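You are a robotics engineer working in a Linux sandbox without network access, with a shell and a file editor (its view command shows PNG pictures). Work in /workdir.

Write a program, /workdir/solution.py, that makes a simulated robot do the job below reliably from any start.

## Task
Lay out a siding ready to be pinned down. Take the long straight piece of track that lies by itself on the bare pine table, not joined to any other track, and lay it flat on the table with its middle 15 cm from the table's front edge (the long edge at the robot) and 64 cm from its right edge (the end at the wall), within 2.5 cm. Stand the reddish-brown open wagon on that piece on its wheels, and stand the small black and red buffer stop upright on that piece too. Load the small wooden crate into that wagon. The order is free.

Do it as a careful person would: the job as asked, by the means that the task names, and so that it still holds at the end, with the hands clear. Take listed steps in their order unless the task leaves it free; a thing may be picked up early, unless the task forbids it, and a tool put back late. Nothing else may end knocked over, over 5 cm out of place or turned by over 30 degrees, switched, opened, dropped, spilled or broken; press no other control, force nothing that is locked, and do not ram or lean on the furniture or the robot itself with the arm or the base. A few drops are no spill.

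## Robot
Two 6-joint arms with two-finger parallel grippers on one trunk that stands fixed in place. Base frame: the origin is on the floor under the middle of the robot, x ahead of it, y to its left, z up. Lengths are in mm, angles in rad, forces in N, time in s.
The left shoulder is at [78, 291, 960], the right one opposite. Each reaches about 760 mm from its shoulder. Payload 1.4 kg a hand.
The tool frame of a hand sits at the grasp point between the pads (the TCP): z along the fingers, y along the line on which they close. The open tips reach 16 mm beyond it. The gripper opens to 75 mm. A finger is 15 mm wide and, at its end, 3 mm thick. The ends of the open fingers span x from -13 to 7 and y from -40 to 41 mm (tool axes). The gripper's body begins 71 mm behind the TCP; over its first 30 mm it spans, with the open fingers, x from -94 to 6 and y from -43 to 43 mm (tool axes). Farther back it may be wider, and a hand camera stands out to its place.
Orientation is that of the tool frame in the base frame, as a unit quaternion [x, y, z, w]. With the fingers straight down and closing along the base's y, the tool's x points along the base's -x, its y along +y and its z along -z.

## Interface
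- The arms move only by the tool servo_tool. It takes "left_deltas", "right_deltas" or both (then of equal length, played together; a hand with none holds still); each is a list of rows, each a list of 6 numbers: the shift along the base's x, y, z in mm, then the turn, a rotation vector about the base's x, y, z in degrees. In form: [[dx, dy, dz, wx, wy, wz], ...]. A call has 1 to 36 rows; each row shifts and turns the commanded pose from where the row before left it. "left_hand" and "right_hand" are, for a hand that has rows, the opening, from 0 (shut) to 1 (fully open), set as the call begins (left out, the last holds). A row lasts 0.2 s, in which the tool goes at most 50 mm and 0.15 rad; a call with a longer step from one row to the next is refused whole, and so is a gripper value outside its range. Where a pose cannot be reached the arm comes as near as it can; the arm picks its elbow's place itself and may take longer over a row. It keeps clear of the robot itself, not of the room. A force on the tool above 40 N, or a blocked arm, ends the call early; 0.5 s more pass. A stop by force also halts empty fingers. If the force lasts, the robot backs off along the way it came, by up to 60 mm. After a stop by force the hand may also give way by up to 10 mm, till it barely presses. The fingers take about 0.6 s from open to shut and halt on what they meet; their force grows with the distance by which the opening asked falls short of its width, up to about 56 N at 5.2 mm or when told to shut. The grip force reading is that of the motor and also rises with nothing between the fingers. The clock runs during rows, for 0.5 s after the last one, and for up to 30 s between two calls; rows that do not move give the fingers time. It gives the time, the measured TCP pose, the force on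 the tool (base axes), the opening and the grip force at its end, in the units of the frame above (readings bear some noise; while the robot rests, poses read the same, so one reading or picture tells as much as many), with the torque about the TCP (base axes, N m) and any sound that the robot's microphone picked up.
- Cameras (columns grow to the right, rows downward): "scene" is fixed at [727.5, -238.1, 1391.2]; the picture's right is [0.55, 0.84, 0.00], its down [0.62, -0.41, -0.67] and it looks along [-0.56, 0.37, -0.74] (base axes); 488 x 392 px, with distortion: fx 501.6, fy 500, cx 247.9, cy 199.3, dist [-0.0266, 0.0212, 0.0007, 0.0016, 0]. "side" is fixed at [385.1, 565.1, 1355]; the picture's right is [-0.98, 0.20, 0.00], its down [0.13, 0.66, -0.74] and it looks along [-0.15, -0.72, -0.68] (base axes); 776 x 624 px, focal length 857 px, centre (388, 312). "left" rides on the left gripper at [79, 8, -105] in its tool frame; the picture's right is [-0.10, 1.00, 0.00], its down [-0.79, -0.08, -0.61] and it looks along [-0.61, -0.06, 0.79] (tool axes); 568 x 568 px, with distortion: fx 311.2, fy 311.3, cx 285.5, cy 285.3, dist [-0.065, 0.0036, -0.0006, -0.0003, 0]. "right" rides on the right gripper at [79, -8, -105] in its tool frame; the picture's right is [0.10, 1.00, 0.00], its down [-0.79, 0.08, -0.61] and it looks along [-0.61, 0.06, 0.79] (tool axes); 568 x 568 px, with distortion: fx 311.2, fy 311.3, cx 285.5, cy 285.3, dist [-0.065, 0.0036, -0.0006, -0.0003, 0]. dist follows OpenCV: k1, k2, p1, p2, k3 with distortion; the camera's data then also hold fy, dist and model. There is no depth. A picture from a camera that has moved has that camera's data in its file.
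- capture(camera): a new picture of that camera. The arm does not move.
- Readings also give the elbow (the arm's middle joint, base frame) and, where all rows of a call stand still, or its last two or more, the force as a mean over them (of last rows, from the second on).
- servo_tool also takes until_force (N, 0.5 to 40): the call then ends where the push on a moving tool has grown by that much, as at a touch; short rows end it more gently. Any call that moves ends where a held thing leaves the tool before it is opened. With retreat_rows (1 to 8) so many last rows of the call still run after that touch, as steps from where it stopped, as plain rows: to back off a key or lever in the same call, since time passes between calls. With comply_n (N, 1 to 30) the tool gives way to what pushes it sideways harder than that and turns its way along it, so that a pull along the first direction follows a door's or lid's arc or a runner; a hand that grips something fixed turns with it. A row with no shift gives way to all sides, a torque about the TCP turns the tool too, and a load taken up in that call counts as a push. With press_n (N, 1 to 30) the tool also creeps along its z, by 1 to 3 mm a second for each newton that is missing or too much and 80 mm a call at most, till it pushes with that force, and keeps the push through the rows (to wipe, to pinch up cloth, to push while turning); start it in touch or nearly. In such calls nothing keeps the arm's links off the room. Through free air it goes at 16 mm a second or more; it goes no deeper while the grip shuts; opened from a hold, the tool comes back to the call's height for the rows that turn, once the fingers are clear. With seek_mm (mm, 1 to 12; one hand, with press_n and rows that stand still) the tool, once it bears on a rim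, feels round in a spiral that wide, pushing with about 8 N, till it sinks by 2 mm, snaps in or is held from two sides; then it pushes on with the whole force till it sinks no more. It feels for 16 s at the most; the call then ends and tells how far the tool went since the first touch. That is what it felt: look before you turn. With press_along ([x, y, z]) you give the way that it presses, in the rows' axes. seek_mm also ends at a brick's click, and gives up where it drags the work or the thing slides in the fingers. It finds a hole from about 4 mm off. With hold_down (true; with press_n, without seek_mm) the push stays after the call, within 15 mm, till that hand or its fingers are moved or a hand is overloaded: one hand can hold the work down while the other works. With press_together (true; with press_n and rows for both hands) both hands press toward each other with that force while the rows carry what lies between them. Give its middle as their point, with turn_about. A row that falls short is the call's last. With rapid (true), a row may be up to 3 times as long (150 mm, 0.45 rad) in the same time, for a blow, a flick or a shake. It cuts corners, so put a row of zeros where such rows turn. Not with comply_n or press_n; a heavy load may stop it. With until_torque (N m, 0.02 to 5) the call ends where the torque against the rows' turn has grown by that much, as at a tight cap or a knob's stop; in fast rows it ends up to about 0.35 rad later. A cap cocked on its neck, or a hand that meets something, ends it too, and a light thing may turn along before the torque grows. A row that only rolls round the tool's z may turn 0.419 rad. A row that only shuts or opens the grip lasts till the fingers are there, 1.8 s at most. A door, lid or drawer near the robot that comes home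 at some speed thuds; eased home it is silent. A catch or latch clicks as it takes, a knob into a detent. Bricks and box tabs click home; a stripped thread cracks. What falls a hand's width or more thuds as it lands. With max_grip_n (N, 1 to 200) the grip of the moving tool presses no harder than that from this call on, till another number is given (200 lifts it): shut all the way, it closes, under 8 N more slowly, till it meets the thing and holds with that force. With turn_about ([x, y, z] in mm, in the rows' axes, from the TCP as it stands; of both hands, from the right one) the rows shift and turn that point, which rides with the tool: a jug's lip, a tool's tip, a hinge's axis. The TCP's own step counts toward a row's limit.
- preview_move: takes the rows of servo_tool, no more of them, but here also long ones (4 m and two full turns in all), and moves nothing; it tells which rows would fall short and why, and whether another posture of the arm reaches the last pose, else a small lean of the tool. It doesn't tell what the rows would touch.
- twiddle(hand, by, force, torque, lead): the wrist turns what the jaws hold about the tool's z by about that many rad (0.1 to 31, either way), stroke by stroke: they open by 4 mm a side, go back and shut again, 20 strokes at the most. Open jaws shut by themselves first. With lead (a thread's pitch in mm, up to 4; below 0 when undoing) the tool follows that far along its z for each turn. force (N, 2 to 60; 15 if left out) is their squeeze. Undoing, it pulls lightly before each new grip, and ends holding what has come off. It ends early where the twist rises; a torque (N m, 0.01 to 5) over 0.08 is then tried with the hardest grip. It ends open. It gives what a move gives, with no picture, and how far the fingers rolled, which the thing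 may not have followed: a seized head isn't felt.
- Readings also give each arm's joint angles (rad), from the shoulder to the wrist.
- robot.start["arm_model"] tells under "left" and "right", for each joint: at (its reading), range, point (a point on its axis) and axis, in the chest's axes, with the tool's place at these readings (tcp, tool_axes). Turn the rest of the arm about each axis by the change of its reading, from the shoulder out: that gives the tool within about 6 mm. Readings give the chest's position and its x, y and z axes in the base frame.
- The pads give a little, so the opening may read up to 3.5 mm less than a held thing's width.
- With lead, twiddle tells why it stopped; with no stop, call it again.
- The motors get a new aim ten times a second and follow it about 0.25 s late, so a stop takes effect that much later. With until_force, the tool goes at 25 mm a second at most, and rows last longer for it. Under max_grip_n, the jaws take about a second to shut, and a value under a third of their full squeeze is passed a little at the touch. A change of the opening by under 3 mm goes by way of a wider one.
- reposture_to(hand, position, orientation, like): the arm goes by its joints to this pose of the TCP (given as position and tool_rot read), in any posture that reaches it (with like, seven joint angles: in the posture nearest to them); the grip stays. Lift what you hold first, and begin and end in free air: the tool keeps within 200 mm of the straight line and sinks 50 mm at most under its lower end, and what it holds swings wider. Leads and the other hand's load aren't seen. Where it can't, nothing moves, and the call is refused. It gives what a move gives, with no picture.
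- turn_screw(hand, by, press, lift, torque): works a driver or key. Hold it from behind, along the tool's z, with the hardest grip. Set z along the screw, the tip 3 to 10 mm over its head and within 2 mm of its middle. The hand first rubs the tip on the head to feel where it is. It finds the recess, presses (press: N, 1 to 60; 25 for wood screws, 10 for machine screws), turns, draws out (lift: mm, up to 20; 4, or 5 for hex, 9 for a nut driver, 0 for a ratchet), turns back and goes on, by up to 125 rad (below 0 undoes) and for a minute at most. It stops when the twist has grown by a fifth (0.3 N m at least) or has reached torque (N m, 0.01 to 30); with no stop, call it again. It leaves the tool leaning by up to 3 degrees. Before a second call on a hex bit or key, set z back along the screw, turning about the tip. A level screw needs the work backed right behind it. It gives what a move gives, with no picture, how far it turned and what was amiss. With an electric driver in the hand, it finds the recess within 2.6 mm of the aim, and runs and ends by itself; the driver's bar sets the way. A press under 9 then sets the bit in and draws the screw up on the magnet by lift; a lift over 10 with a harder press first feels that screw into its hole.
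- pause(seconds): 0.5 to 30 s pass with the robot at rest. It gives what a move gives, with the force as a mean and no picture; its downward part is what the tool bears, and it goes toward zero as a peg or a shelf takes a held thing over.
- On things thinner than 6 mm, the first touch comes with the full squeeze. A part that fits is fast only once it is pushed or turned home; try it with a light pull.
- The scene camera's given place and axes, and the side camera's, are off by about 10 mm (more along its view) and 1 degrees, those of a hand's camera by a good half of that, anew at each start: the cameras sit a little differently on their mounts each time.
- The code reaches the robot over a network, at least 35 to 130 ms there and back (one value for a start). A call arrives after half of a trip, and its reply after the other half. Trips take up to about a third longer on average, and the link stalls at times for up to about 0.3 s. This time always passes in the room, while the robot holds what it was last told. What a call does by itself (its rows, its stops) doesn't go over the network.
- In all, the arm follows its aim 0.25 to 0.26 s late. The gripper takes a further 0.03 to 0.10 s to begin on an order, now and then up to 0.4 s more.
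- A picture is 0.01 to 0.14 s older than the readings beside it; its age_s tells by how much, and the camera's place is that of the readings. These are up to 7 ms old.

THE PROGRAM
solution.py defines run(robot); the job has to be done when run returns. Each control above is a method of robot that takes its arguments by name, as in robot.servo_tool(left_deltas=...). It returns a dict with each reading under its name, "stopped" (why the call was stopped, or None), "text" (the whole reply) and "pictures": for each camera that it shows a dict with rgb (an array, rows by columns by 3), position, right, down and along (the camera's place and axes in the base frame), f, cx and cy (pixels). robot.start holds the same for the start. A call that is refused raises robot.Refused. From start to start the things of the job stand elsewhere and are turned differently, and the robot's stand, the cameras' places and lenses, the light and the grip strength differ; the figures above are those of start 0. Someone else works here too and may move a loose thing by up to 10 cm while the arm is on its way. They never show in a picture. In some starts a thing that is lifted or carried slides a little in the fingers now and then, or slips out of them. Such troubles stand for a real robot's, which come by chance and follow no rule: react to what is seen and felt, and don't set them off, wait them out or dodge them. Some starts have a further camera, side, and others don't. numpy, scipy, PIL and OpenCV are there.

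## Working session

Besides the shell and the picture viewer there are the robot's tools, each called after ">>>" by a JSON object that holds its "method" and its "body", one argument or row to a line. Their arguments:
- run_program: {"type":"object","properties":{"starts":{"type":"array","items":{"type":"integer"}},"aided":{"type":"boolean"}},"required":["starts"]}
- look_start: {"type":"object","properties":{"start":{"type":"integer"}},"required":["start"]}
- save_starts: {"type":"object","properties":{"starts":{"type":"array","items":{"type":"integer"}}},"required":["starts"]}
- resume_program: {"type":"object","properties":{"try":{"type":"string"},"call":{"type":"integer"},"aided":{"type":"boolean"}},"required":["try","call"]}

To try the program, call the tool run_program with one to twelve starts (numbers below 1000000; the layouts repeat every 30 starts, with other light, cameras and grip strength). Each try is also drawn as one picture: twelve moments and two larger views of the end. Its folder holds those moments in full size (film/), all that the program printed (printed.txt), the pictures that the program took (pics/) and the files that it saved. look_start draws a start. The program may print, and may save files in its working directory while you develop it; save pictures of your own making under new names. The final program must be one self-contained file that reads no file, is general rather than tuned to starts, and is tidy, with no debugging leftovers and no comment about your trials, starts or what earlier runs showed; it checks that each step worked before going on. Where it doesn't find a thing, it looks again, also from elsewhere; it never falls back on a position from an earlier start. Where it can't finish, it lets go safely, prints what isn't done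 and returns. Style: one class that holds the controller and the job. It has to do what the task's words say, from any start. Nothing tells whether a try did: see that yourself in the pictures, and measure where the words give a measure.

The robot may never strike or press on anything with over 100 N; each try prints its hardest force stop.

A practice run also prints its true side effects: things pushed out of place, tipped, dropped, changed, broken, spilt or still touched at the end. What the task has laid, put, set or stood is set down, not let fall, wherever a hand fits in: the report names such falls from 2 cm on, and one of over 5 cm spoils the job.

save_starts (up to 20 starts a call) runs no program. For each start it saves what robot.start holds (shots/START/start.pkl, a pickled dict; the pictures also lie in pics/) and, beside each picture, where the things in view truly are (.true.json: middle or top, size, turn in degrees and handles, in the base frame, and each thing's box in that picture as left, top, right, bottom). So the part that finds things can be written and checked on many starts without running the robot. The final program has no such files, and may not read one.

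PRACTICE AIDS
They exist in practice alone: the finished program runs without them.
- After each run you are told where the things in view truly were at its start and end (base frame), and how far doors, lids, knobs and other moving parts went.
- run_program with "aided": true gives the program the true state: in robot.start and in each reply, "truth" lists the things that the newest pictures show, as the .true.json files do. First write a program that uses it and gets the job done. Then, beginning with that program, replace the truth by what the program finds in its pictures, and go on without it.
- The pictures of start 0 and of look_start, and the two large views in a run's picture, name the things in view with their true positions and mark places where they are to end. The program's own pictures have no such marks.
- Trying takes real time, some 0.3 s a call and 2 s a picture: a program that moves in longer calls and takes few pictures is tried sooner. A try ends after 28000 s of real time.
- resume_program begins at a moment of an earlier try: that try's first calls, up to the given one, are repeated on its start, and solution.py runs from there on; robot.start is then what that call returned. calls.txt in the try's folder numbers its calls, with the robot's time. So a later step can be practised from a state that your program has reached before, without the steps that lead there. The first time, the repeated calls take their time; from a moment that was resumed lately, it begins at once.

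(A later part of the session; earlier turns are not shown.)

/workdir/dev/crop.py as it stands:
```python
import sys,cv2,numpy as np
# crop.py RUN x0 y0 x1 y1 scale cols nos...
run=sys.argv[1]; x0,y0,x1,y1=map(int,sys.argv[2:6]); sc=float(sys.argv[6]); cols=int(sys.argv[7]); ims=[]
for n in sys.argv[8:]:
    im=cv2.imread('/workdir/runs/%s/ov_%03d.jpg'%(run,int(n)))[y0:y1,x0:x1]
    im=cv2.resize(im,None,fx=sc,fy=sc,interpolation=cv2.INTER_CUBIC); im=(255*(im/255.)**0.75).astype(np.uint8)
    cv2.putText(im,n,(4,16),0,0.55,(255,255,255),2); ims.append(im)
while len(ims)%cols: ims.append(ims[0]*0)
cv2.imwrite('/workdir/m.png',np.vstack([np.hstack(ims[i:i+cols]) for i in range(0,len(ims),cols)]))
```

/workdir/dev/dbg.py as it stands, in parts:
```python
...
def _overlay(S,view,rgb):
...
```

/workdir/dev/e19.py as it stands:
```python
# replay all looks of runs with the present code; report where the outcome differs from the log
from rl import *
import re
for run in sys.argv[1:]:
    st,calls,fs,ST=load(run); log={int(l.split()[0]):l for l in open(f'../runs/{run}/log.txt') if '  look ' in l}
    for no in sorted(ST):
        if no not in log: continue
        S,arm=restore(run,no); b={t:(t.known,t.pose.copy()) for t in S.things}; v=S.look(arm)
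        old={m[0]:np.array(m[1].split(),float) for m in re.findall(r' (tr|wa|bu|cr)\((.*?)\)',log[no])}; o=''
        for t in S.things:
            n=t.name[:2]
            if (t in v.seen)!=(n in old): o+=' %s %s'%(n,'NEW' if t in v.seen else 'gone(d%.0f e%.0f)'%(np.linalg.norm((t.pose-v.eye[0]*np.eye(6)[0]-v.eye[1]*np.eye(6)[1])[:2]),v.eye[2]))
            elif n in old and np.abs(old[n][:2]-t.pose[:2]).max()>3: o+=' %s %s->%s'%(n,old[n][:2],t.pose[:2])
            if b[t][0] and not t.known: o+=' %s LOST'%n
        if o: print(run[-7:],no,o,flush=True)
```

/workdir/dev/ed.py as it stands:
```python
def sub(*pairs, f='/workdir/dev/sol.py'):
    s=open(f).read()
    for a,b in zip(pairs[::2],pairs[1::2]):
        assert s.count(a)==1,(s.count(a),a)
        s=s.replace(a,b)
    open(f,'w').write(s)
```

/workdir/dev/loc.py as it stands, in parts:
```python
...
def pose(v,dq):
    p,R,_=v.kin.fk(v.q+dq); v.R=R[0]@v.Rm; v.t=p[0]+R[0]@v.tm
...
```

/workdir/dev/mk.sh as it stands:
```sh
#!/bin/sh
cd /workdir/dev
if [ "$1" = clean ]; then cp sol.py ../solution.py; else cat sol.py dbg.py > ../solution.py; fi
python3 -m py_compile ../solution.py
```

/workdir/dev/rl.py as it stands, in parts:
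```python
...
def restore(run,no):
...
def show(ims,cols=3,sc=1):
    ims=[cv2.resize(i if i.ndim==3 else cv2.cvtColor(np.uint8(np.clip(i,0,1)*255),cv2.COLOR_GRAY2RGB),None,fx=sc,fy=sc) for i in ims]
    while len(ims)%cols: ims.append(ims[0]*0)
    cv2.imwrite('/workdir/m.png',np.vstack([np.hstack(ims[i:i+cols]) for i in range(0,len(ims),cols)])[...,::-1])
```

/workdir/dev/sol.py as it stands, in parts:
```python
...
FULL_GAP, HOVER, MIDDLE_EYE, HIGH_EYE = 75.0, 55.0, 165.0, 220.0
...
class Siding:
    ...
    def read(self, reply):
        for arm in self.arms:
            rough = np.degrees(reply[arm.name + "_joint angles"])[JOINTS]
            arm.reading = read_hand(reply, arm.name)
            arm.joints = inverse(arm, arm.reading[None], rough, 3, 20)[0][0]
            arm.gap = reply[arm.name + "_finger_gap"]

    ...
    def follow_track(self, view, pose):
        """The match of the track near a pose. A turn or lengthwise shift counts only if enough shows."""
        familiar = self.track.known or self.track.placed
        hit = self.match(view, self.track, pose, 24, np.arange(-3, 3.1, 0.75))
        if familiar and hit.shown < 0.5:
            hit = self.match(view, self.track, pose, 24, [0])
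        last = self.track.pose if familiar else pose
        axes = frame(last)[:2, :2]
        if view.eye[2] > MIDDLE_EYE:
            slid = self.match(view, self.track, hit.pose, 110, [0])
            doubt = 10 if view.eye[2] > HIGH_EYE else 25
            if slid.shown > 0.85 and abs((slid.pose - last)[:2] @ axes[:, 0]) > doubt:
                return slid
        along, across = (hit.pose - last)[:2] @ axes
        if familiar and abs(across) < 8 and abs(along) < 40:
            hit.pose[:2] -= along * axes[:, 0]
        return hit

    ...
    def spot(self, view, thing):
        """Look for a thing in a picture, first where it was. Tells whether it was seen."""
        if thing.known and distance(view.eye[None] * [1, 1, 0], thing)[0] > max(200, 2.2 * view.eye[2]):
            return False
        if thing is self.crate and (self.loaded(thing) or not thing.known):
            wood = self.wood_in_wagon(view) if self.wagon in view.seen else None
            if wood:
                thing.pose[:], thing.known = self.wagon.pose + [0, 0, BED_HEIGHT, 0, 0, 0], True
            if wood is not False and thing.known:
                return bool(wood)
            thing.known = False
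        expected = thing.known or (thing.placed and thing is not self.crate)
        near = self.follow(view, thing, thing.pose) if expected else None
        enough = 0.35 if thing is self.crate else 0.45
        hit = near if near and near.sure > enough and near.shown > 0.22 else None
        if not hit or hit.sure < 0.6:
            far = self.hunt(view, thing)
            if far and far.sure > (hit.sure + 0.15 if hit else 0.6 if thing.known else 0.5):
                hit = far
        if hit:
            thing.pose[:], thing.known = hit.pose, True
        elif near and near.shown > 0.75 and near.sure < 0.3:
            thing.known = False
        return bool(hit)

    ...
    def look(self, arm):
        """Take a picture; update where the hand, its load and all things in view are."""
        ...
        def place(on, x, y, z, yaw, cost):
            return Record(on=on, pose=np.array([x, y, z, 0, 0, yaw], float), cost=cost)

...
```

View /workdir/m.png

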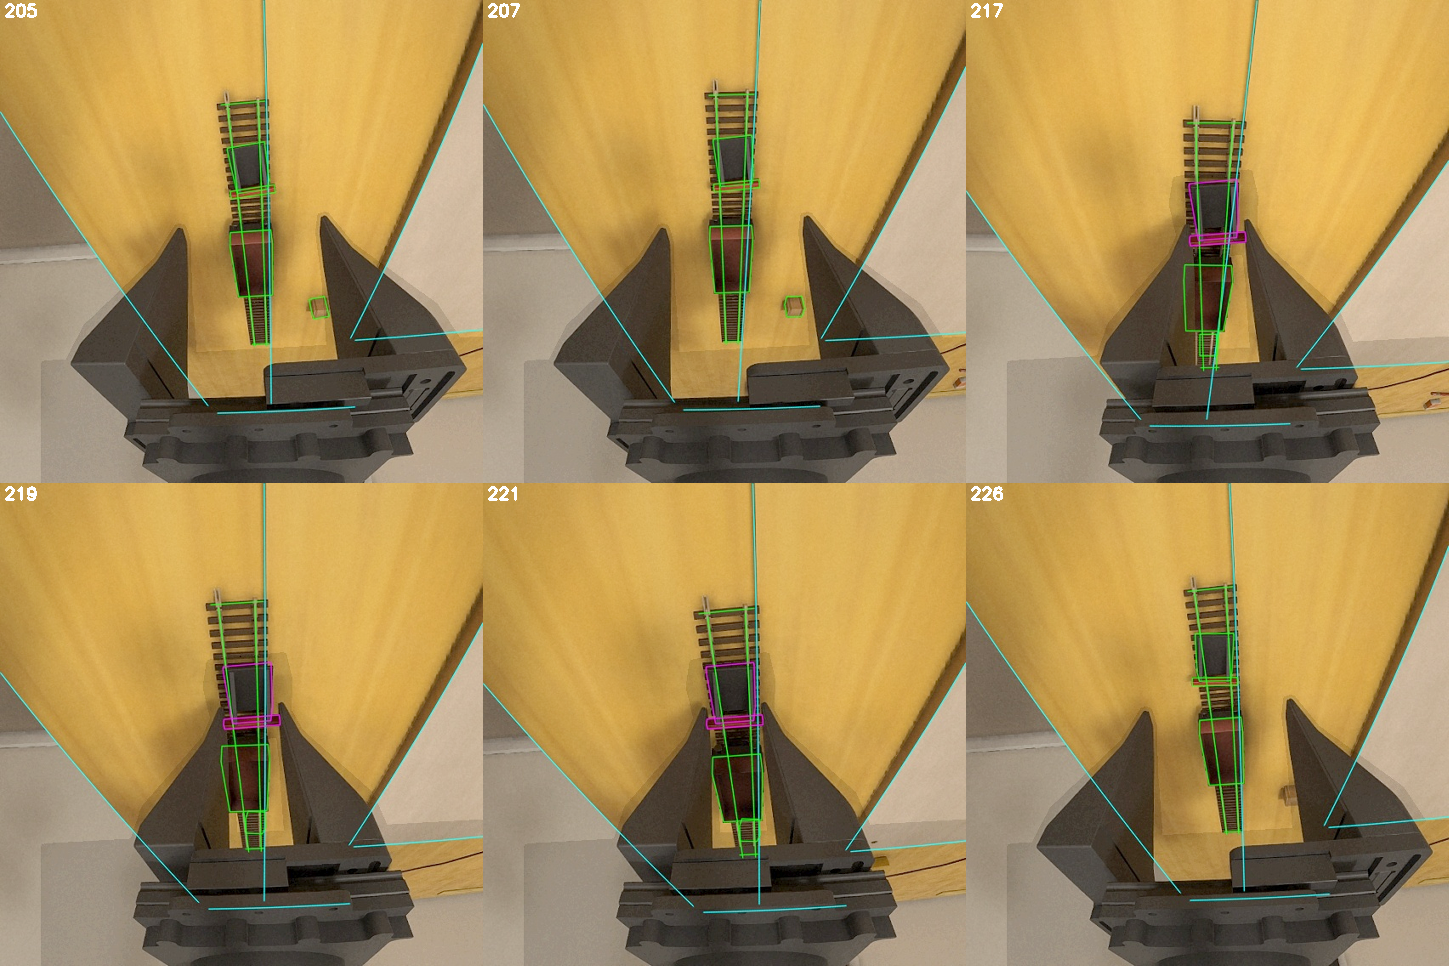

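```bash
cd /workdir/dev; cat > p.py <<'EOF'
from ed import sub
sub('''        if not hit or hit.sure < 0.6:
''','''        if (not hit or hit.sure < 0.6) and not (thing.known and near.shown < 0.22):
''')
EOF
python3 p.py; cat > e20.py <<'EOF'
import re,glob,sys,numpy as np
for f in sorted(glob.glob('../runs/0*/log.txt')):
    if f[8:11]<sys.argv[1]: continue
    L=open(f).read().split('\n'); g=None
    for i,l in enumerate(L):
        m=re.search(r'grasp (.*?) (left|right) cost (\S+) hold (.*) gap \S+ to (\S+)',l)
        if m: g=m; gi=i
        if 'release at' in l and g and g[5]=='track' and g[1]=='buffer stop':
            j=i-1
            while 'look' not in L[j]: j-=1
            k=i
            while k<len(L)-1 and 'DONE' not in L[k]: k+=1
            gap=[re.search(r'held gap (\S+)',x)[1] for x in L[gi:i] if 'held gap' in x]
            print(f[8:19],'hold',g[4].split()[4:],gap,re.search(r'HELD\(.*?\)',L[j])[0],'at',re.search(r' at\((.*?)\)',L[j])[1].split()[1:],'T',L[j].split('stop rel')[-1].split()[1:],'|',L[k].split('stop rel')[-1].split()[1:])
EOF
python3 e20.py 020 | tr -d "',[]"
```

```text
020_start23 hold 0.0 0.0 29.1 HELD(0.2 -0.3 0.4 -0.1 -1.7 0.2) at 149.8 11.6 -0.1 -5.1 0.2 T -0.7 19.0 yaw 0 tilt 3 | 0.7 12.0 yaw 0 tilt 0
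022_start20 hold 0.0 180.0 29.5 HELD(-3.1 1.3 2.6 -0.1 -0.5 -0.2) at 149.6 10.0 -2.1 -0.9 -180.0 T 0.0 16.0 yaw 0 tilt 2 | 2.8 13.0 yaw 0 tilt 5
022_start38 hold 0.0 0.0 29.2 HELD(-0.3 -0.0 1.7 -0.2 -5.6 0.0) at 148.9 12.3 0.1 -4.5 0.4 T 0.0 19.0 yaw 0 tilt 1 | 0.7 12.0 yaw 0 tilt 0
022_start50 hold 0.0 180.0 29.6 HELD(-1.7 1.2 2.3 -0.3 1.3 0.1) at 152.9 13.1 1.3 1.3 -179.7 T 1.4 20.0 yaw 1 tilt 1 | 1.4 13.0 yaw 0 tilt 4
022_start54 hold 0.0 0.0 29.2 HELD(-1.0 0.1 1.6 -0.1 -1.7 0.2) at 151.9 12.1 0.2 0.2 -0.4 T 0.0 19.0 yaw 0 tilt 2 | 0.0 12.0 yaw 0 tilt 0
022_start80 hold 0.0 180.0 29.3 HELD(-1.3 -0.1 0.9 0.3 0.3 -0.5) at 151.5 10.8 0.1 -1.4 -179.8 T 1.4 19.0 yaw -1 tilt 2 | 1.4 13.0 yaw -1 tilt 4
023_start31 hold 0.0 180.0 29.4 HELD(-0.2 0.0 0.5 0.0 0.6 -0.1) at 149.1 12.2 0.1 0.5 179.9 T 0.0 20.0 yaw 0 tilt 0 | -1.4 12.0 yaw 0 tilt 0
023_start32 hold 8.0 180.0 29.2 HELD(-0.7 -0.1 0.1 -0.0 0.1 0.1) at 147.4 11.1 0.0 0.3 179.6 T -0.7 20.0 yaw 2 tilt 1 | 0.7 12.0 yaw 1 tilt 0
023_start33 hold 0.0 180.0 29.4 HELD(-1.0 0.0 0.9 0.0 0.1 -0.0) at 149.7 11.2 0.2 0.7 179.7 T 0.0 19.0 yaw 0 tilt 1 | -2.1 13.0 yaw 0 tilt 5
023_start33 hold 8.0 180.0 29.4 HELD(0.1 0.1 0.3 0.0 0.2 -0.0) at 150.8 10.9 0.1 -0.0 179.9 T 1.4 18.0 yaw 3 tilt 5 | 2.1 13.0 yaw 3 tilt 5
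023_start33 hold 8.0 180.0 29.4 HELD(-1.3 -0.1 -0.1 0.1 0.1 -0.1) at 149.5 11.0 -0.0 0.1 -179.9 T 0.7 18.0 yaw -3 tilt 3 | -0.7 13.0 yaw -3 tilt 4
023_start36 hold -16.0 0.0 29.2 HELD(-0.1 0.1 1.2 -0.0 0.3 -0.1) at 150.5 9.3 0.2 0.3 0.1 T 2.1 17.0 yaw 1 tilt 1 | 0.7 12.0 yaw 0 tilt 0
023_start53 hold -32.0 0.0 29.1 HELD(2.1 -0.0 -0.6 0.1 -1.0 -0.1) at 221.9 5.9 0.0 6.9 0.4 T 69.3 16.0 yaw 0 tilt 6 | 65.8 9.0 yaw 0 tilt 0
023_start53 hold -39.0 0.0 29.1 HELD(0.1 0.0 -0.6 -0.2 -0.6 0.1) at 150.1 10.2 0.0 0.1 -0.2 T 0.0 18.0 yaw 1 tilt 1 | 0.7 13.0 yaw 1 tilt 4
023_start53 hold -16.0 0.0 29.5 HELD(1.0 0.1 -1.3 -0.0 -0.1 -0.1) at 148.1 12.2 -0.5 0.5 -0.5 T -0.7 21.0 yaw -1 tilt 5 | -2.1 13.0 yaw -1 tilt 4
023_start53 hold -16.0 0.0 29.4 HELD(1.0 0.1 -0.6 0.1 0.2 -0.2) at 148.3 10.2 -0.1 0.3 -0.6 T -1.4 18.0 yaw -3 tilt 5 | -0.7 14.0 yaw -1 tilt 0
023_start58 hold 0.0 0.0 29.6 HELD(-0.3 0.0 0.7 -0.1 0.9 0.1) at 154.0 11.9 0.0 -0.0 -0.1 T 0.7 19.0 yaw 1 tilt 1 | 0.7 12.0 yaw 0 tilt 0
```

```bash
cd /workdir/dev; cat > p.py <<'EOF'
from ed import sub
sub('''            askew = abs(y) + 6 * abs(np.sin(np.radians(yaw)))
            return abs(x) < 155 and askew < (7 if not strict else 1.25 if thing.settings < 3 else 4.5)
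''','''            return abs(x) < 155 and abs(y) + 6 * abs(np.sin(np.radians(yaw))) < (3.3 if strict else 7)
''','misses=0, settings=0, **more)','misses=0, **more)','''        thing.settings += place.on is not None
''','')
EOF
python3 p.py; ./mk.sh; (OMP_NUM_THREADS=1 python3 e19.py 023_start53 023_start34 > o1.txt 2>&1 & OMP_NUM_THREADS=1 python3 e19.py 023_start31 023_start32 023_start33 > o2.txt 2>&1; wait); cat o1.txt o2.txt
```

```text
start53 54  wa gone(d337 e105)
start53 88  wa LOST
start53 153  wa gone(d340 e117) cr gone(d484 e117)
start53 157  wa gone(d334 e83)
start53 159  wa gone(d368 e73)
start53 163  wa gone(d373 e115)
start53 165  tr NEW
start53 167  tr NEW
start53 169  cr gone(d271 e80)
start53 172  tr NEW wa NEW cr gone(d260 e99)
start53 177  tr [369.7 151.7]->[353.76 151.83]
start53 179  cr gone(d274 e101)
start53 184  cr gone(d276 e68)
start53 186  cr gone(d274 e57)
start53 316  bu gone(d345 e133)
start53 321  bu gone(d344 e136)
start31 74  cr gone(d234 e95)
start31 118  cr gone(d220 e93)
start32 164  cr LOST
start33 217  cr gone(d284 e131)
start33 226  cr LOST
```

```bash
cd /workdir/dev; sed -n '/^ 48.*DONE/,/^ 98/p' ../runs/023_start53/log.txt | cut -c1-220;  python3 crop.py 023_start53 0 0 568 568 0.85 3 51 54 58 64 85 88; cat > e21.py <<'EOF'
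from rl import *
S,arm=restore('023_start34',159)
m=S.match
def mm(v,t,p,r,a):
    h=m(v,t,p,r,a); print(t.name,p[[0,1,5]],r,'->',h.pose[[0,1,5]],round(h.sure,2),round(h.shown,2),v.eye); return h
S.match=mm; S.look(arm)
EOF
python3 e21.py
```

```text
 48   104s DONE wagon placed False rel -85.7 150.3 0.0 0.0 0.0 -0.2 goal 352.8 150.0 T wagon rel -85.6 149.2 16.0 yaw 0 tilt 0
 48   104s TRANSFER crate aside
 51   115s   look r tip 453.6 163.4 55.5  tr(320.6 69.8 -0.2) cr(449.2 166.6 44.4) p172b72b39t197c35 T trk(320 210) 
 51   115s grasp crate right cost 4.3 hold 0.0 0.0 12.7 24.0 -0.0 90.0 gap 38.0 to None 442.8 219.7 0.0 0.0 0.0 0.0
 53   119s     settle x1 -0.5 1.1 -1.0 0.3 -0.3 0.4
 54   119s   look r tip 450.1 165.8 23.7  tr(320.6 69.9 -0.2) wa(434.1 69.4 -0.2) cr(449.1 166.4 40.5) p175b57b38t46w55c34 T trk(320 210) 
 58   124s     settle x4 1.5 -0.7 -3.9 0.1 -0.3 -0.1
 59   124s   look r tip 447.0 167.6 16.6  tr(320.6 69.8 -0.2) wa(428.0 68.2 -0.0) cr(449.0 166.8 41.3) p180b54b33t35w60c38 T trk(320 210) 
 63   128s     settle x4 0.9 3.2 1.9 0.8 -0.2 -0.0
 64   128s   look r tip 446.6 163.9 10.2  tr(320.6 70.3 0.1) wa(429.3 67.6 -0.0) cr(449.2 166.6 41.5) p161b52b32t29w51c45 T trk(320 210) 
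 68   132s     settle x4 -1.1 -2.3 -1.6 -0.5 -0.0 0.1
 69   132s   look r tip 449.7 168.8 14.2  tr(320.6 70.4 0.1) wa(434.9 68.9 -0.0) cr(449.2 166.5 42.2) p180b52b33t17w54c42 T trk(320 210) 
 70   134s     settle x1 -0.2 0.1 -0.3 -0.1 -0.1 0.1
 71   134s   look r tip 449.3 166.7 13.7  tr(320.6 69.9 -0.2) wa(440.4 68.6 -0.1) cr(448.9 166.7 42.6) p175b54b34t23w70c44 T trk(320 210) 
 73   138s   held gap 17.2 -5.6 -0.0 -13.5 0.0 24.0 -90.0
 75   140s     settle x2 -0.3 -1.1 -2.0 -0.2 0.1 -0.2
 76   140s   look r tip 450.1 166.9 33.7  tr(320.6 69.7 -0.2) wa(429.7 68.7 0.1) HELD(0.0 0.0 0.0 0.0 0.0 0.0) at(449.9 167.3 19.1 0.2 -0.0 42.2) p193b61b38t41w38 T crate rel 128.7 97.6 27.0 yaw -47 tilt 0
 78   144s   look r tip 446.6 221.7 36.8  HELD(0.0 0.0 0.0 0.0 0.0 0.0) at(446.8 222.3 22.2 1.0 -0.9 -0.4) p188b93b17 T crate rel 125.2 153.4 30.0 yaw -90 tilt 1
 79   146s     settle x1 -0.7 -1.4 -2.1 -0.2 0.2 0.1
 80   146s   look r tip 443.8 220.7 22.7  HELD(0.0 0.0 0.0 0.0 0.0 0.0) at(443.8 221.1 8.1 0.2 -0.2 -0.1) p188b95b13 T crate rel 122.3 152.0 16.0 yaw -90 tilt 0
 81   148s   release at 441.5 220.6 -0.3 0.1 0.1 0.1 F [4.4, 1.3, 3.2]
 85   152s   look r tip 438.6 215.7 52.6  cr(441.1 220.1 1.8) p189b108b12c35 T trk(320 210) 
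 85   152s DONE crate placed False rel 120.0 150.7 0.0 0.0 0.0 2.0 goal 352.8 150.0 T crate rel 120.2 151.3 8.0 yaw -90 tilt 0
 85   152s TRANSFER wagon aside
 88   165s   look l tip 428.8 70.8 53.2  tr(320.6 68.4 -0.0) cr(443.6 222.6 -4.5) f134p110r30t158c33 T trk(320 210) 
 88   165s TROUBLE the wagon is not where it was
 90   167s look_over ['wagon']
 92   170s   look l tip 220.2 125.5 156.4  tr(320.7 68.9 -0.0) wa(234.2 218.0 -0.0) f117p129b100b28t204w76 T trk(320 210) 
 92   170s look_over ['track', 'wagon', 'buffer stop', 'crate']
 94   172s   look l tip 222.9 129.8 161.7  tr(320.7 68.9 -0.0) wa(234.3 217.9 -0.2) f115p128b99b30t206w74 T trk(320 210) 
 97   182s   look r tip 393.6 133.1 168.6  tr(320.7 68.9 0.1) cr(442.4 220.4 -3.7) f93p130b88b50t148c21 T trk(320 210) 
 99   186s   look r tip 82.7 130.8 155.7  tr(320.7 70.2 0.4) wa(223.9 219.7 -2.7) bu(102.9 241.3 342.9) cr(426.1 218.0 -9.9) f53p130b101t87w24b43c4 T trk(320 210) 
 99   186s TRANSFER track 
101   190s   look r tip 321.5 70.3 57.2  tr(320.7 68.9 -0.0) f86p102b36t252 T trk(320 210) 
101   190s grasp track right cost 0.0 hold 0.0 0.0 0.0 0.0 0.0 0.0 gap 50.0 to None 352.8 150.0 0.0 0.0 0.0 -0.0
104   196s     settle x2 0.2 0.2 0.5 0.0 0.1 0.2
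105   196s   look r tip 320.5 68.3 11.7  tr(320.7 69.0 -0.0) f105p100b11t259 T trk(320 210) 
108   200s     settle x3 0.3 -1.0 -0.3 -0.1 -0.1 0.1
109   200s   look r tip 320.4 70.2 5.9  tr(320.7 68.8 -0.1) f104p92t257 T trk(320 210) 
112   204s   held gap 29.3 0.1 0.0 -1.5 0.0 -0.1 0.0
114   207s     settle x2 0.5 -1.5 -0.3 -0.1 0.0 0.2
115   207s   look r tip 320.0 70.0 19.0  cr(439.9 220.9 -23.0) HELD(-0.0 0.1 -0.6 -0.0 0.4 -0.1) at(320.1 70.1 16.8 0.0 0.4 -0.4) f112p117b17c16 T trk(320 211) track rel 0.0 0.0 19.0 yaw 0 tilt 0
117   210s   look r tip 353.1 152.5 23.6  wa(236.6 218.5 -0.2) HELD(-0.0 0.1 -0.6 -0.0 0.4 -0.1) at(353.3 152.6 21.5 0.3 -0.4 0.2) f62b77w48 T trk(351 294) track rel 0.0 0.0 23.0 yaw 0 tilt 1
118   212s     settle x1 0.0 -1.0 0.2 -0.4 -0.3 -0.1
119   212s   look r tip 352.6 149.9 8.1  HELD(-0.0 0.1 -0.5 -0.0 0.5 -0.1) at(352.7 150.0 6.1 0.4 0.3 0.1) f44b66 T trk(351 292) track rel -0.0 0.0 8.0 yaw 0 tilt 0
120   214s   release at 353.8 149.6 0.2 0.1 0.1 -0.2 F [-4.7, -3.0, 2.1]
123   218s look_over ['track']
125   221s   look r tip 226.5 131.6 157.9  tr(353.8 150.7 -0.2) wa(235.5 217.8 -0.1) cr(442.7 221.3 -10.4) f94p37b101b16t187w77c15 T trk(351 292) 
125   221s DONE track placed True rel 0.0 0.0 0.0 0.0 0.0 -0.0 goal 352.8 150.0 T trk(351 292) track rel -0.0 0.0 2.0 yaw 0 tilt 0
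125   221s TRANSFER wagon 
128   232s   look l tip 235.4 220.8 56.5  tr(353.8 151.3 -0.2) wa(234.9 219.0 -0.1) f40p39b97t120w104 T trk(351 292) 
128   232s grasp wagon left cost 1.7 hold 0.0 0.0 12.0 0.0 0.0 0.0 gap 53.0 to track -75.0 0.0 5.2 0.0 0.0 0.0
133   242s     settle x4 -0.2 0.3 -1.7 0.0 -0.1 -0.2
134   242s   look l tip 235.1 218.1 36.2  tr(353.8 151.3 -0.1) wa(234.3 219.0 -0.1) f37p44b95t97w113 T trk(351 292) 
135   244s     settle x1 1.0 0.1 1.0 0.1 -0.2 0.3
136   244s   look l tip 233.4 217.8 11.2  tr(353.8 151.4 -0.1) wa(234.5 219.1 -0.0) f19p51b98t95w102 T trk(351 292) 
138   247s   held gap 32.5 1.6 0.0 -9.0 0.0 -0.4 0.0
139   249s     settle x1 -2.8 0.5 -0.0 0.1 0.4 0.2
140   249s   look l tip 235.7 218.8 26.6  tr(353.8 151.2 -0.1) HELD(-1.0 0.1 1.9 -0.0 0.9 0.2) at(236.4 218.8 19.5 -0.0 0.4 -0.4) f31p47b105t112 T wagon rel -113.8 67.2 34.0 yaw 0 tilt 1
142   251s   look l tip 276.6 152.0 28.8  tr(353.8 151.1 -0.2) HELD(-1.2 0.0 2.0 -0.1 1.2 0.2) at(277.1 152.1 21.8 0.2 -0.0 0.1) f73b109t104 T wagon rel -72.1 0.0 36.0 yaw 0 tilt 1
145   254s     settle x3 0.9 0.2 -0.3 0.1 -0.3 -0.0
146   254s   look l tip 277.3 151.5 18.5  tr(353.8 151.1 -0.3) HELD(-1.4 0.1 2.1 -0.2 1.5 0.2) at(277.6 151.6 11.6 -0.1 0.5 -0.2) f67b88t106 T wagon rel -71.4 -0.7 25.0 yaw 0 tilt 1
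147   256s   release at 274.3 151.3 6.4 -0.1 0.9 -0.3 F [4.5, -3.4, 5.3]
151   261s   look l tip 274.2 151.1 48.5  tr(353.8 150.9 -0.2) wa(274.4 151.3 -0.1) f71b112t118w107 T trk(352 291) 
151   261s DONE wagon placed True rel -79.4 0.2 5.2 0.0 0.0 0.1 goal 352.8 150.0 T wagon rel -76.4 0.0 21.0 yaw 0 tilt 0
151   261s TRANSFER buffer stop 
153   267s   look l tip 90.9 241.7 55.2  tr(353.8 151.9 0.1) wa(279.6 150.8 -0.4) bu(116.7 241.4 344.1) cr(442.7 221.3 -10.4) f86p88b85b34r14t19w38b66c4 T trk(352 291) 
153   267s grasp buffer stop left cost 6.9 hold -12.4 0.0 11.7 0.0 -32.0 0.0 gap 44.0 to track 85.0 0.0 5.2 0.0 0.0 0.0
156   273s     settle x2 -1.7 -0.1 0.9 0.0 0.3 -0.2
157   273s   look l tip 106.4 246.1 23.3  wa(311.4 139.8 -3.5) bu(116.1 241.6 344.1) f68p34b100b39w19b54 T trk(352 291) 
158   275s     settle x1 0.1 0.5 0.1 -0.1 -0.1 0.2
159   275s   look l tip 104.0 244.3 11.4  wa(316.0 139.5 -7.3) bu(115.0 241.9 344.5) f59p23b102b36w15b50 T trk(352 291) 
161   278s   held gap 29.1 4.2 0.0 -15.0 0.0 31.8 0.0
162   280s     settle x1 -0.6 -0.4 -1.3 -0.3 0.2 -0.0
163   280s   look l tip 104.3 245.1 53.4  wa(299.8 153.4 -18.9) HELD(4.7 -0.1 -1.2 0.1 -8.1 -0.1) at(119.7 240.6 44.4 -1.9 -8.1 -15.9) f77p85b114b46w9 T stop rel -236.9 89.8 52.0 yaw -17 tilt 1
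165   288s   look l tip 426.3 154.1 55.8  cr(442.2 220.8 -3.1) HELD(3.9 -0.1 0.1 0.1 -7.7 -0.0) at(440.0 154.1 45.9 0.3 -1.5 0.3) f77p35b70b36r18c38 T stop rel 87.0 3.5 52.0 yaw 0 tilt 6
166   290s     settle x1 -0.3 1.9 1.2 -0.1 1.1 0.1
167   290s   look l tip 427.2 152.1 27.1  cr(442.7 220.8 4.4) HELD(-1.5 0.2 0.3 -0.2 2.3 -0.0) at(435.8 152.4 14.9 0.1 8.8 0.2) f66p40b51b31r17c39 T stop rel 87.7 1.4 23.0 yaw -1 tilt 7
169   295s   look l tip 309.8 218.2 22.4  cr(440.5 220.7 -1.8) HELD(4.7 -0.1 -1.0 0.3 -8.0 -0.1) at(326.0 217.9 14.0 -0.3 -9.7 -0.2) f39p50b111b61c7 T stop rel -31.1 65.1 23.0 yaw -1 tilt 4
171   298s     settle x2 0.9 -0.0 0.5 -0.2 -0.2 -0.3
172   298s   look l tip 307.4 221.9 17.6  cr(442.7 221.4 -1.3) HELD(2.1 -0.0 -0.6 0.1 -1.0 -0.1) at(319.5 221.9 5.9 0.0 6.9 0.4) f34p64b108b51c18 T stop rel -33.9 69.3 16.0 yaw 0 tilt 6
173   300s   release at 322.4 220.2 -1.1 0.3 0.4 0.2 F [3.1, -2.4, 1.4]
177   305s   look l tip 309.1 217.0 54.7  tr(369.7 151.7 -0.3) wa(277.7 152.1 -0.1) bu(322.5 218.2 -0.3) cr(441.1 220.9 0.0) f50b92b47r10t80w138b66c14 T trk(351 292) 
177   305s DONE buffer stop placed False rel -47.5 66.1 0.0 0.0 0.0 0.1 goal 352.8 150.0 T stop rel -31.8 65.8 9.0 yaw 0 tilt 0
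177   305s TRANSFER buffer stop 
179   308s   look l tip 310.4 216.2 57.0  tr(369.7 151.5 -0.2) wa(277.4 151.4 0.2) bu(322.3 217.9 -0.4) cr(442.8 220.7 -0.3) f56b90b58r23t65w137b78c10 T trk(351 292) 
179   308s grasp buffer stop left cost 5.9 hold -12.4 0.0 12.3 0.0 -39.0 0.0 gap 50.0 to track 110.0 0.0 5.2 0.0 0.0 0.0
183   315s     settle x3 -0.4 1.0 0.1 0.0 0.1 0.4
184   315s   look l tip 310.0 218.7 24.3  wa(277.9 150.9 0.3) bu(321.9 217.6 -1.9) cr(440.5 219.9 -1.3) f54b106b46r16w128b53c11t25 T trk(351 292) 
185   316s     settle x1 0.3 -0.4 -0.8 -0.0 0.1 -0.0
186   316s   look l tip 309.0 216.9 13.2  wa(277.6 151.5 0.7) bu(320.7 218.4 -0.5) cr(440.7 221.0 -0.8) b107b45r18w119b43c14t22 T trk(351 292) 
188   320s   held gap 29.1 2.3 0.0 -16.9 0.0 38.8 0.0
189   322s     settle x1 1.7 1.3 3.1 0.0 -0.3 0.0
190   322s   look l tip 306.4 216.2 38.2  wa(277.3 151.0 0.5) HELD(4.4 -0.1 -0.5 -0.2 -12.7 0.2) at(322.5 215.6 28.8 -0.8 -12.5 -1.7) f66b104b67r11w131t49 T stop rel -33.2 64.3 35.0 yaw -1 tilt 1
192   327s   look l tip 466.4 153.9 49.1  tr(369.7 149.8 -0.1) cr(441.0 220.3 1.4) HELD(4.5 0.0 -0.1 -0.2 -14.0 0.1) at(481.7 154.0 39.0 1.1 -9.9 -0.5) f72b42b26r17t158c48 T stop rel 128.7 4.2 44.0 yaw 1 tilt 4
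196   333s     settle x4 2.5 0.3 2.6 -0.6 9.3 -0.0
197   333s   look l tip 464.9 149.5 20.6  tr(369.7 150.1 -0.1) cr(441.4 220.9 2.0) HELD(0.1 0.0 -0.7 -0.1 -0.4 0.0) at(476.8 149.7 7.3 0.7 4.3 0.1) f64p12b28b20r18t126c46 T stop rel 128.7 0.0 16.0 yaw 1 tilt 5
201   338s     settle x4 -0.6 -0.1 -5.2 0.1 0.0 0.1
202   338s   look l tip 467.2 147.3 28.4  tr(369.7 149.8 -0.2) cr(441.4 220.6 1.6) HELD(0.2 0.0 -0.7 -0.2 -0.7 0.1) at(480.0 147.2 16.1 -0.4 -0.1 -0.2) f69b26b19r18t130c51 T stop rel 131.5 -2.8 24.0 yaw 1 tilt 1
206   343s     settle x4 0.3 -1.1 0.7 -0.0 -0.0 0.0
207   343s   look l tip 466.7 150.1 22.6  tr(369.7 149.6 -0.1) cr(441.7 220.7 2.4) HELD(0.1 0.0 -0.6 -0.2 -0.6 0.1) at(479.4 150.1 10.2 0.0 0.1 -0.2) f67b27b20r17t125c48 T stop rel 130.1 0.0 18.0 yaw 1 tilt 1
208   345s   release at 479.8 149.0 4.6 -0.0 -0.3 -0.1 F [-2.8, 2.1, 0.4]
212   350s   look l tip 464.8 150.6 51.5  tr(369.7 149.8 -0.1) bu(476.4 152.2 5.5) cr(441.8 220.6 3.1) f66p20b38b25r29t115b65c41 T trk(349 291) 
212   350s DONE buffer stop placed False rel 106.8 2.7 5.2 0.0 0.0 5.6 goal 352.8 150.0 T stop rel 130.8 0.7 13.0 yaw 1 tilt 4
212   350s TRANSFER buffer stop 
215   361s   look r tip 460.6 151.9 60.2  tr(369.7 150.1 -0.3) bu(480.1 151.1 0.4) cr(442.1 220.6 1.1) f82p36b59b38t128b42c43 T trk(349 291) 
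215   361s grasp buffer stop right cost 2.3 hold -12.4 0.0 10.2 0.0 -16.0 0.0 gap 50.0 to track 130.0 0.0 5.2 0.0 0.0 0.0
217   365s     settle x1 1.4 0.4 0.1 0.2 -0.1 -0.3
218   365s   look r tip 464.2 152.2 29.1  tr(369.7 150.5 -0.4) bu(479.9 151.3 0.8) cr(442.3 220.6 0.4) f66p24b42b28t146b38c45 T trk(349 291) 
222   370s     settle x4 -0.7 -0.0 0.1 -0.5 0.3 -0.0
223   370s   look r tip 468.3 150.6 13.9  tr(369.7 150.4 -0.4) bu(478.8 151.2 0.7) cr(441.8 220.6 1.1) f57p20b33b23t158b52c50 T trk(349 291) 
225   374s   held gap 29.5 8.9 0.0 -11.3 0.0 16.0 0.0
226   375s     settle x1 -0.4 0.4 -1.1 0.1 -0.0 -0.0
227   375s   look r tip 468.1 149.9 27.8  tr(369.6 149.1 -0.5) cr(441.9 220.3 0.6) HELD(0.9 0.0 -1.2 -0.0 -0.1 -0.0) at(481.0 150.2 18.4 -0.1 -0.0 0.8) f79p24b38b26t156c49 T stop rel 132.2 0.7 27.0 yaw 0 tilt 5
229   376s   look r tip 485.5 153.6 34.5  tr(369.6 149.6 -0.6) cr(442.2 220.5 1.1) HELD(0.9 0.0 -1.1 0.0 -0.1 -0.1) at(498.3 153.7 25.4 0.8 -0.5 -0.2) f80p24b36b22t154c55 T stop rel 149.2 3.5 34.0 yaw 0 tilt 4
233   381s     settle x4 0.6 0.5 0.7 0.4 -0.2 -0.2
234   381s   look r tip 486.5 147.1 19.2  tr(369.6 149.6 -0.6) cr(441.8 220.4 0.8) HELD(0.8 0.0 -1.1 -0.0 -0.1 -0.0) at(499.3 147.0 9.8 -0.5 0.2 -0.4) f76p23b21b14t157c54 T stop rel 150.6 -2.1 18.0 yaw -1 tilt 5
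238   385s     settle x4 -2.1 -3.3 -7.5 -0.7 0.3 -0.2
239   385s   look r tip 489.0 152.0 28.5  tr(369.6 149.4 -0.5) cr(441.9 220.3 1.1) HELD(1.0 0.0 -1.0 0.1 -0.4 -0.1) at(501.9 152.1 19.4 0.9 -0.7 -0.5) f77p23b29b19t155c53 T stop rel 152.7 2.8 28.0 yaw -1 tilt 4
242   389s     settle x3 0.3 -0.1 -1.0 0.3 -0.2 0.0
243   389s   look r tip 486.6 148.2 21.8  tr(369.6 149.5 -0.6) cr(441.8 220.5 0.8) HELD(1.0 0.1 -1.3 -0.0 -0.1 -0.1) at(499.4 148.1 12.2 -0.5 0.5 -0.5) f76p23b24b15t157c52 T stop rel 150.6 -0.7 21.0 yaw -1 tilt 5
244   391s   release at 499.3 149.2 5.1 0.2 -0.1 -0.7 F [5.9, 1.6, 1.3]
248   395s   look r tip 486.3 146.7 57.2  tr(369.6 149.3 -0.5) bu(501.4 146.5 1.0) cr(441.9 220.5 0.2) f84p42b38b22t125b40c46 T trk(349 290) 
248   395s DONE buffer stop placed False rel 131.7 -1.6 5.2 0.0 0.0 1.5 goal 352.8 150.0 T stop rel 152.0 -2.1 13.0 yaw -1 tilt 4
248   395s TRANSFER buffer stop 
250   396s   look r tip 486.7 147.0 51.9  tr(369.6 149.5 -0.6) bu(502.3 146.6 0.5) cr(442.3 220.8 0.7) f78p39b38b23t128b36c53 T trk(349 290) 
250   396s grasp buffer stop right cost 2.3 hold -12.4 0.0 10.2 0.0 -16.0 0.0 gap 50.0 to track 130.0 0.0 5.2 0.0 0.0 0.0
254   403s     settle x3 -0.1 0.6 -1.8 0.1 -0.2 0.0
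255   403s   look r tip 489.9 146.2 31.7  tr(369.6 149.3 -0.6) bu(501.2 145.5 -3.6) cr(441.8 220.2 1.2) f72p33b26b17t140b33c63 T trk(349 290) 
257   405s     settle x2 -0.5 -0.1 1.4 0.1 0.1 -0.1
258   405s   look r tip 490.7 145.5 28.0  tr(369.6 149.4 -0.5) bu(500.6 146.5 0.7) cr(441.9 220.4 0.6) f67p31b19b11t140b39c61 T trk(349 290) 
260   408s     settle x2 0.1 -1.0 0.9 -0.2 0.1 0.1
261   408s   look r tip 488.8 146.4 27.4  tr(369.6 149.1 -0.5) bu(501.4 146.3 0.5) cr(441.8 220.2 2.0) f67p31b26b16t145b31c57 T trk(349 290) 
263   410s     settle x2 0.1 0.7 0.5 0.2 0.1 -0.2
264   410s   look r tip 489.0 146.5 15.9  tr(369.6 149.3 -0.6) bu(499.9 146.0 -0.8) cr(441.7 220.2 1.8) f61p26b20b14t155b36c57 T trk(349 290) 
266   414s   held gap 29.4 7.0 0.0 -12.7 0.0 16.2 0.0
268   416s     settle x2 -2.0 -2.7 -0.6 -0.3 0.1 -0.2
269   416s   look r tip 490.2 150.2 27.8  tr(369.6 149.5 -0.6) cr(442.1 220.6 0.9) HELD(0.8 0.1 -0.7 0.0 0.1 -0.2) at(501.5 150.5 17.1 0.3 0.1 0.6) f78p25b28b18t153c53 T stop rel 152.0 0.7 26.0 yaw -2 tilt 5
271   418s   look r tip 488.1 146.0 28.3  tr(369.6 149.3 -0.5) cr(441.6 220.2 1.6) HELD(0.7 0.1 -0.5 0.0 0.2 -0.2) at(499.2 146.0 17.8 -0.4 0.3 -0.4) f83p26b24b15t153c56 T stop rel 150.6 -3.5 26.0 yaw -3 tilt 4
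275   422s     settle x4 -0.1 4.1 1.4 0.8 -0.1 0.1
276   422s   look r tip 487.8 144.9 21.2  tr(369.6 149.6 -0.6) cr(442.2 220.3 1.4) HELD(0.9 0.1 -0.7 0.1 0.1 -0.2) at(499.1 144.8 10.6 -0.8 0.0 -0.5) f80p26b20b13t154c59 T stop rel 149.2 -4.9 19.0 yaw -3 tilt 4
277   424s     settle x1 0.9 -0.2 0.8 0.1 -0.2 0.0
278   424s   look r tip 487.5 148.3 20.7  tr(369.6 149.5 -0.6) cr(441.8 220.4 0.3) HELD(1.0 0.1 -0.6 0.1 0.2 -0.2) at(498.9 148.3 10.2 -0.1 0.3 -0.6) f75p25b23b15t153c58 T stop rel 149.9 -1.4 18.0 yaw -3 tilt 5
279   426s   release at 499.1 148.3 5.6 -0.1 -0.0 -0.7 F [-1.5, -0.1, 3.1]
283   430s   look r tip 487.8 147.0 53.0  tr(369.6 149.3 -0.5) bu(499.8 148.0 -2.2) cr(441.9 220.2 0.8) f80p41b36b21t123b38c46 T trk(350 291) 
283   430s DONE buffer stop placed True rel 130.2 -0.1 5.2 0.0 0.0 -1.7 goal 352.8 150.0 T stop rel 147.8 -0.7 14.0 yaw -1 tilt 0
283   430s TRANSFER crate 
285   436s   look r tip 443.5 215.2 51.3  tr(369.7 150.1 -0.7) bu(497.2 148.0 -1.4) cr(440.4 220.8 1.8) p11b108b16t235b39c36 T trk(350 291) 
285   436s grasp crate right cost 11.6 hold 0.0 0.0 12.7 24.0 -0.0 90.0 gap 38.0 to wagon 0.0 0.0 17.0 0.0 0.0 270.0
287   443s     settle x1 -0.8 1.2 0.2 0.2 0.2 0.0
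288   443s   look r tip 441.2 220.9 23.0  tr(369.6 150.4 -0.7) bu(496.3 148.3 -2.6) cr(439.9 220.6 4.7) b94t243b50c34 T trk(350 291) 
290   446s     settle x2 -0.1 -0.5 -1.5 -0.0 -0.2 0.0
291   446s   look r tip 440.0 220.6 14.6  tr(369.7 150.2 -0.9) bu(497.6 147.8 -2.0) cr(441.2 221.6 1.6) b92t247b56c37 T trk(350 291) 
293   448s     settle x2 -0.4 -0.0 1.0 0.1 -0.1 -0.1
294   448s   look r tip 441.5 220.7 10.9  tr(369.7 149.7 -0.7) bu(497.0 147.6 -1.7) cr(440.2 220.3 3.4) b83t249b49c22 T trk(350 291) 
296   452s   held gap 17.2 -6.7 -0.0 -9.4 0.0 24.3 -90.0
298   454s     settle x2 -0.1 -2.1 -4.8 -0.3 -0.1 -0.0
299   454s   look r tip 442.0 224.7 63.6  tr(369.7 149.9 -0.7) bu(497.8 148.2 -2.4) HELD(0.0 0.0 0.0 0.0 0.0 0.0) at(442.1 222.6 52.3 0.2 0.0 2.0) p14b100b30t169b27 T crate rel 91.9 73.5 60.0 yaw -88 tilt 0
301   462s   look r tip 282.8 151.4 60.6  tr(369.7 148.9 -0.6) wa(273.1 149.5 -0.1) HELD(0.0 0.0 0.0 0.0 0.0 0.0) at(281.1 151.3 49.2 -0.4 -2.3 -89.1) f98b86b59t53w71 T crate rel -65.8 2.1 57.0 yaw 1 tilt 3
305   466s     settle x4 0.1 -3.0 -1.7 -0.6 0.0 -0.1
306   466s   look r tip 275.0 152.9 53.9  tr(369.7 149.1 -0.6) wa(274.3 149.6 -0.2) HELD(0.0 0.0 0.0 0.0 0.0 0.0) at(272.8 153.0 42.6 0.6 0.0 -90.0) f94b85b56t57w61 T crate rel -75.7 3.5 50.0 yaw 0 tilt 1
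310   470s     settle x4 0.5 -2.1 -0.3 -0.3 -0.2 -0.2
311   470s   look r tip 275.9 151.7 51.5  tr(369.7 149.0 -0.6) wa(274.5 149.6 -0.3) HELD(0.0 0.0 0.0 0.0 0.0 0.0) at(273.7 151.7 40.2 0.2 0.1 -90.0) f94b82b54t60w65 T crate rel -74.2 2.1 48.0 yaw 0 tilt 0
315   475s     settle x4 -0.1 -0.7 -2.0 -0.1 0.1 0.2
316   475s   look r tip 276.8 150.6 53.6  tr(369.7 149.2 -0.6) wa(274.7 149.9 -0.3) bu(497.1 147.6 -1.9) HELD(0.0 0.0 0.0 0.0 0.0 0.0) at(274.6 150.7 42.3 0.1 -0.1 -90.5) f95b83b56t59w66b10 T crate rel -74.2 0.7 50.0 yaw
317   477s   release at 274.5 153.1 31.3 0.8 0.1 -90.3 F [-3.6, -3.6, 1.4]
321   481s   look r tip 276.6 149.5 56.0  tr(369.7 148.9 -0.6) wa(274.9 149.5 -0.1) bu(497.2 147.3 -2.0) cr(275.6 149.9 -0.3) f76b67b29t78w83b23 T trk(350 291) 
321   481s DONE crate placed True rel -94.1 -0.1 22.2 0.0 0.0 0.3 goal 352.8 150.0 T crate rel -74.2 3.5 32.0 yaw 0 tilt 0
321   481s look_over ['track', 'wagon', 'buffer stop', 'crate']
323   483s   look r tip 223.9 129.1 161.9  tr(353.8 149.4 -0.6) wa(276.0 149.5 -0.6) bu(499.6 148.9 -2.4) cr(274.0 149.5 -0.1) f92p37b101b16t95w66b14 T trk(350 291) 
track [305.97 149.82  -0.04] 24 -> [307.94 149.82   0.71] 0.75 0.86 [176.72 158.26 165.02]
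track [307.94 149.82   0.71] 110 -> [280.38 149.82   0.71] 0.71 0.87 [176.72 158.26 165.02]
wagon [ 253.39  150.56 -179.99] 22 -> [ 255.15  149.67 -179.99] 0.95 1.0 [176.72 158.26 165.02]
buffer stop [38.73 98.87 38.66] 22 -> [38.73 98.87 38.66] 0.0 0.0 [176.72 158.26 165.02]
crate [312.55 222.16  -1.52] 22 -> [309.7  221.2  -13.52] 0.76 0.1 [176.72 158.26 165.02][ WARN:0@0.026] global loadsave.cpp:275 findDecoder imread_('/workdir/runs/023_start53/ov_058.jpg'): can't open/read file: check file path/integrity
Traceback (most recent call last):
  File "/workdir/dev/crop.py", line 5, in <module>
    im=cv2.imread('/workdir/runs/%s/ov_%03d.jpg'%(run,int(n)))[y0:y1,x0:x1]
       ~~~~~~~~~~~~~~~~~~~~~~~~~~~~~~~~~~~~~~~~~~~~~~~~~~~~~~~^^^^^^^^^^^^^
TypeError: 'NoneType' object is not subscriptable
```

View /workdir/m.png

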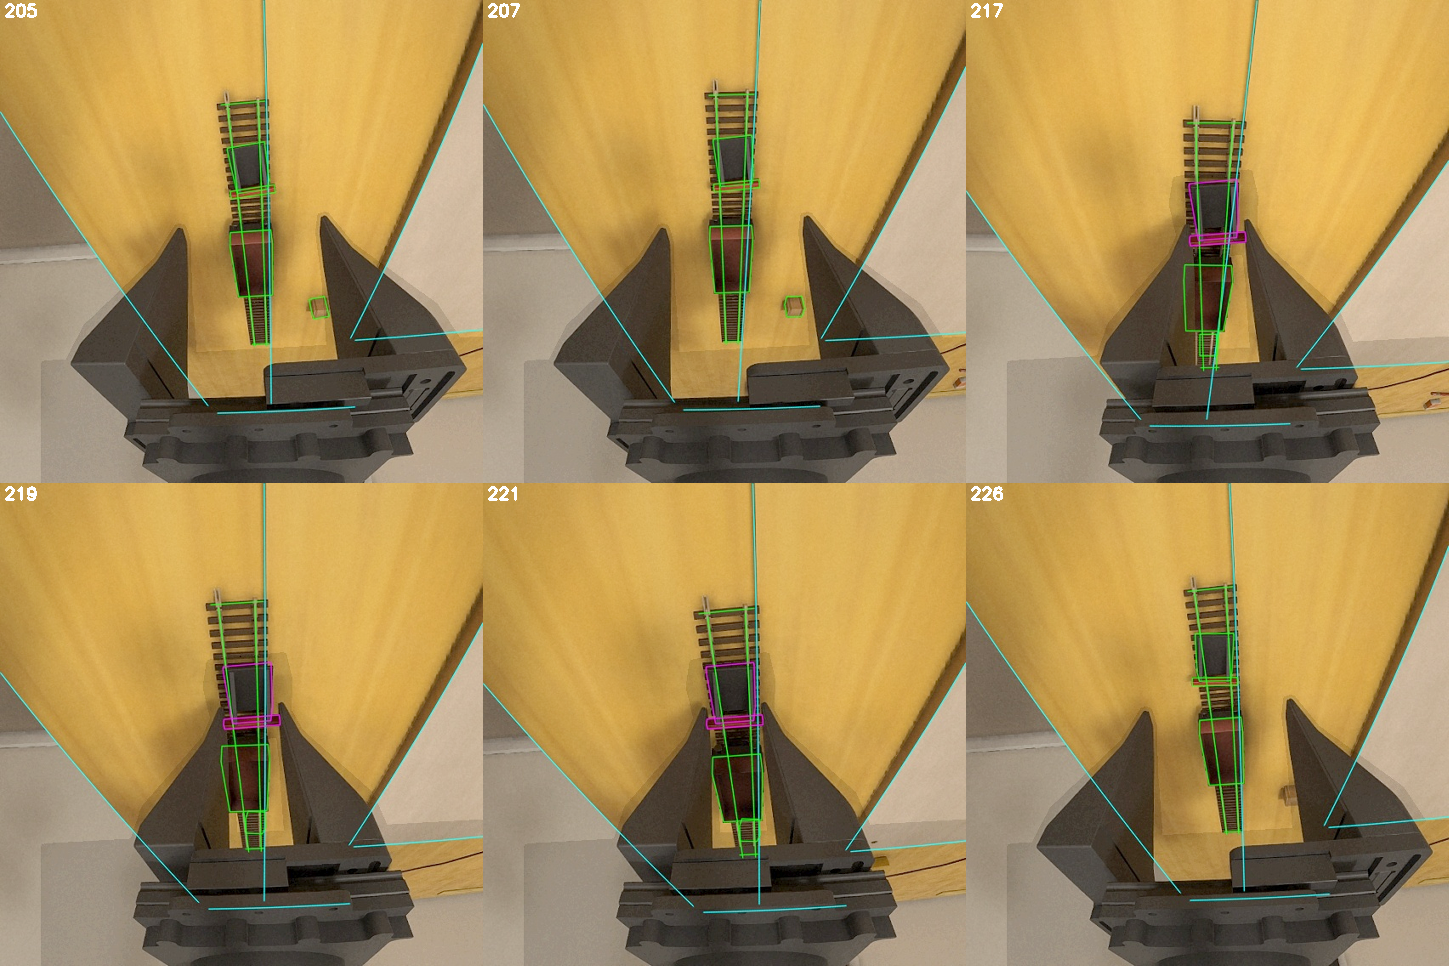

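```bash
cd /workdir/dev; cat > p.py <<'EOF'
from ed import sub
sub('''            doubt = 10 if view.eye[2] > HIGH_EYE else 25
            if slid.shown > 0.85 and abs((slid.pose - last)[:2] @ axes[:, 0]) > doubt:
''','''            doubt = 10 if view.eye[2] > HIGH_EYE else 25 if slid.sure > hit.sure + 0.02 else 40
            if slid.shown > 0.85 and abs((slid.pose - last)[:2] @ axes[:, 0]) > doubt:
''')
EOF
python3 p.py; cat > e21.py <<'EOF'
from rl import *
from rl import _overlay
S,arm=restore('023_start53',54); S.wagon.known=False
m=S.match
def mm(v,t,p,r,a):
    h=m(v,t,p,r,a)
    if t.name=='wagon': print(t.name,p[[0,1,5]],r,'->',h.pose[[0,1,5]],round(h.sure,2),round(h.shown,2),v.eye)
    return h
S.match=mm; v=S.look(arm); show([_overlay(S,v,S.rgb),v.classes['red'],v.classes['pine']],3,0.8)
EOF
python3 e21.py
```

```text
wagon [435.04  71.26   0.  ] 20 -> [423.8   68.66   0.  ] 0.73 0.71 [544.22  85.73 103.7 ]
wagon [423.8   68.66   0.  ] 22 -> [434.39  69.48   0.  ] 0.77 0.68 [544.22  85.73 103.7 ]
```

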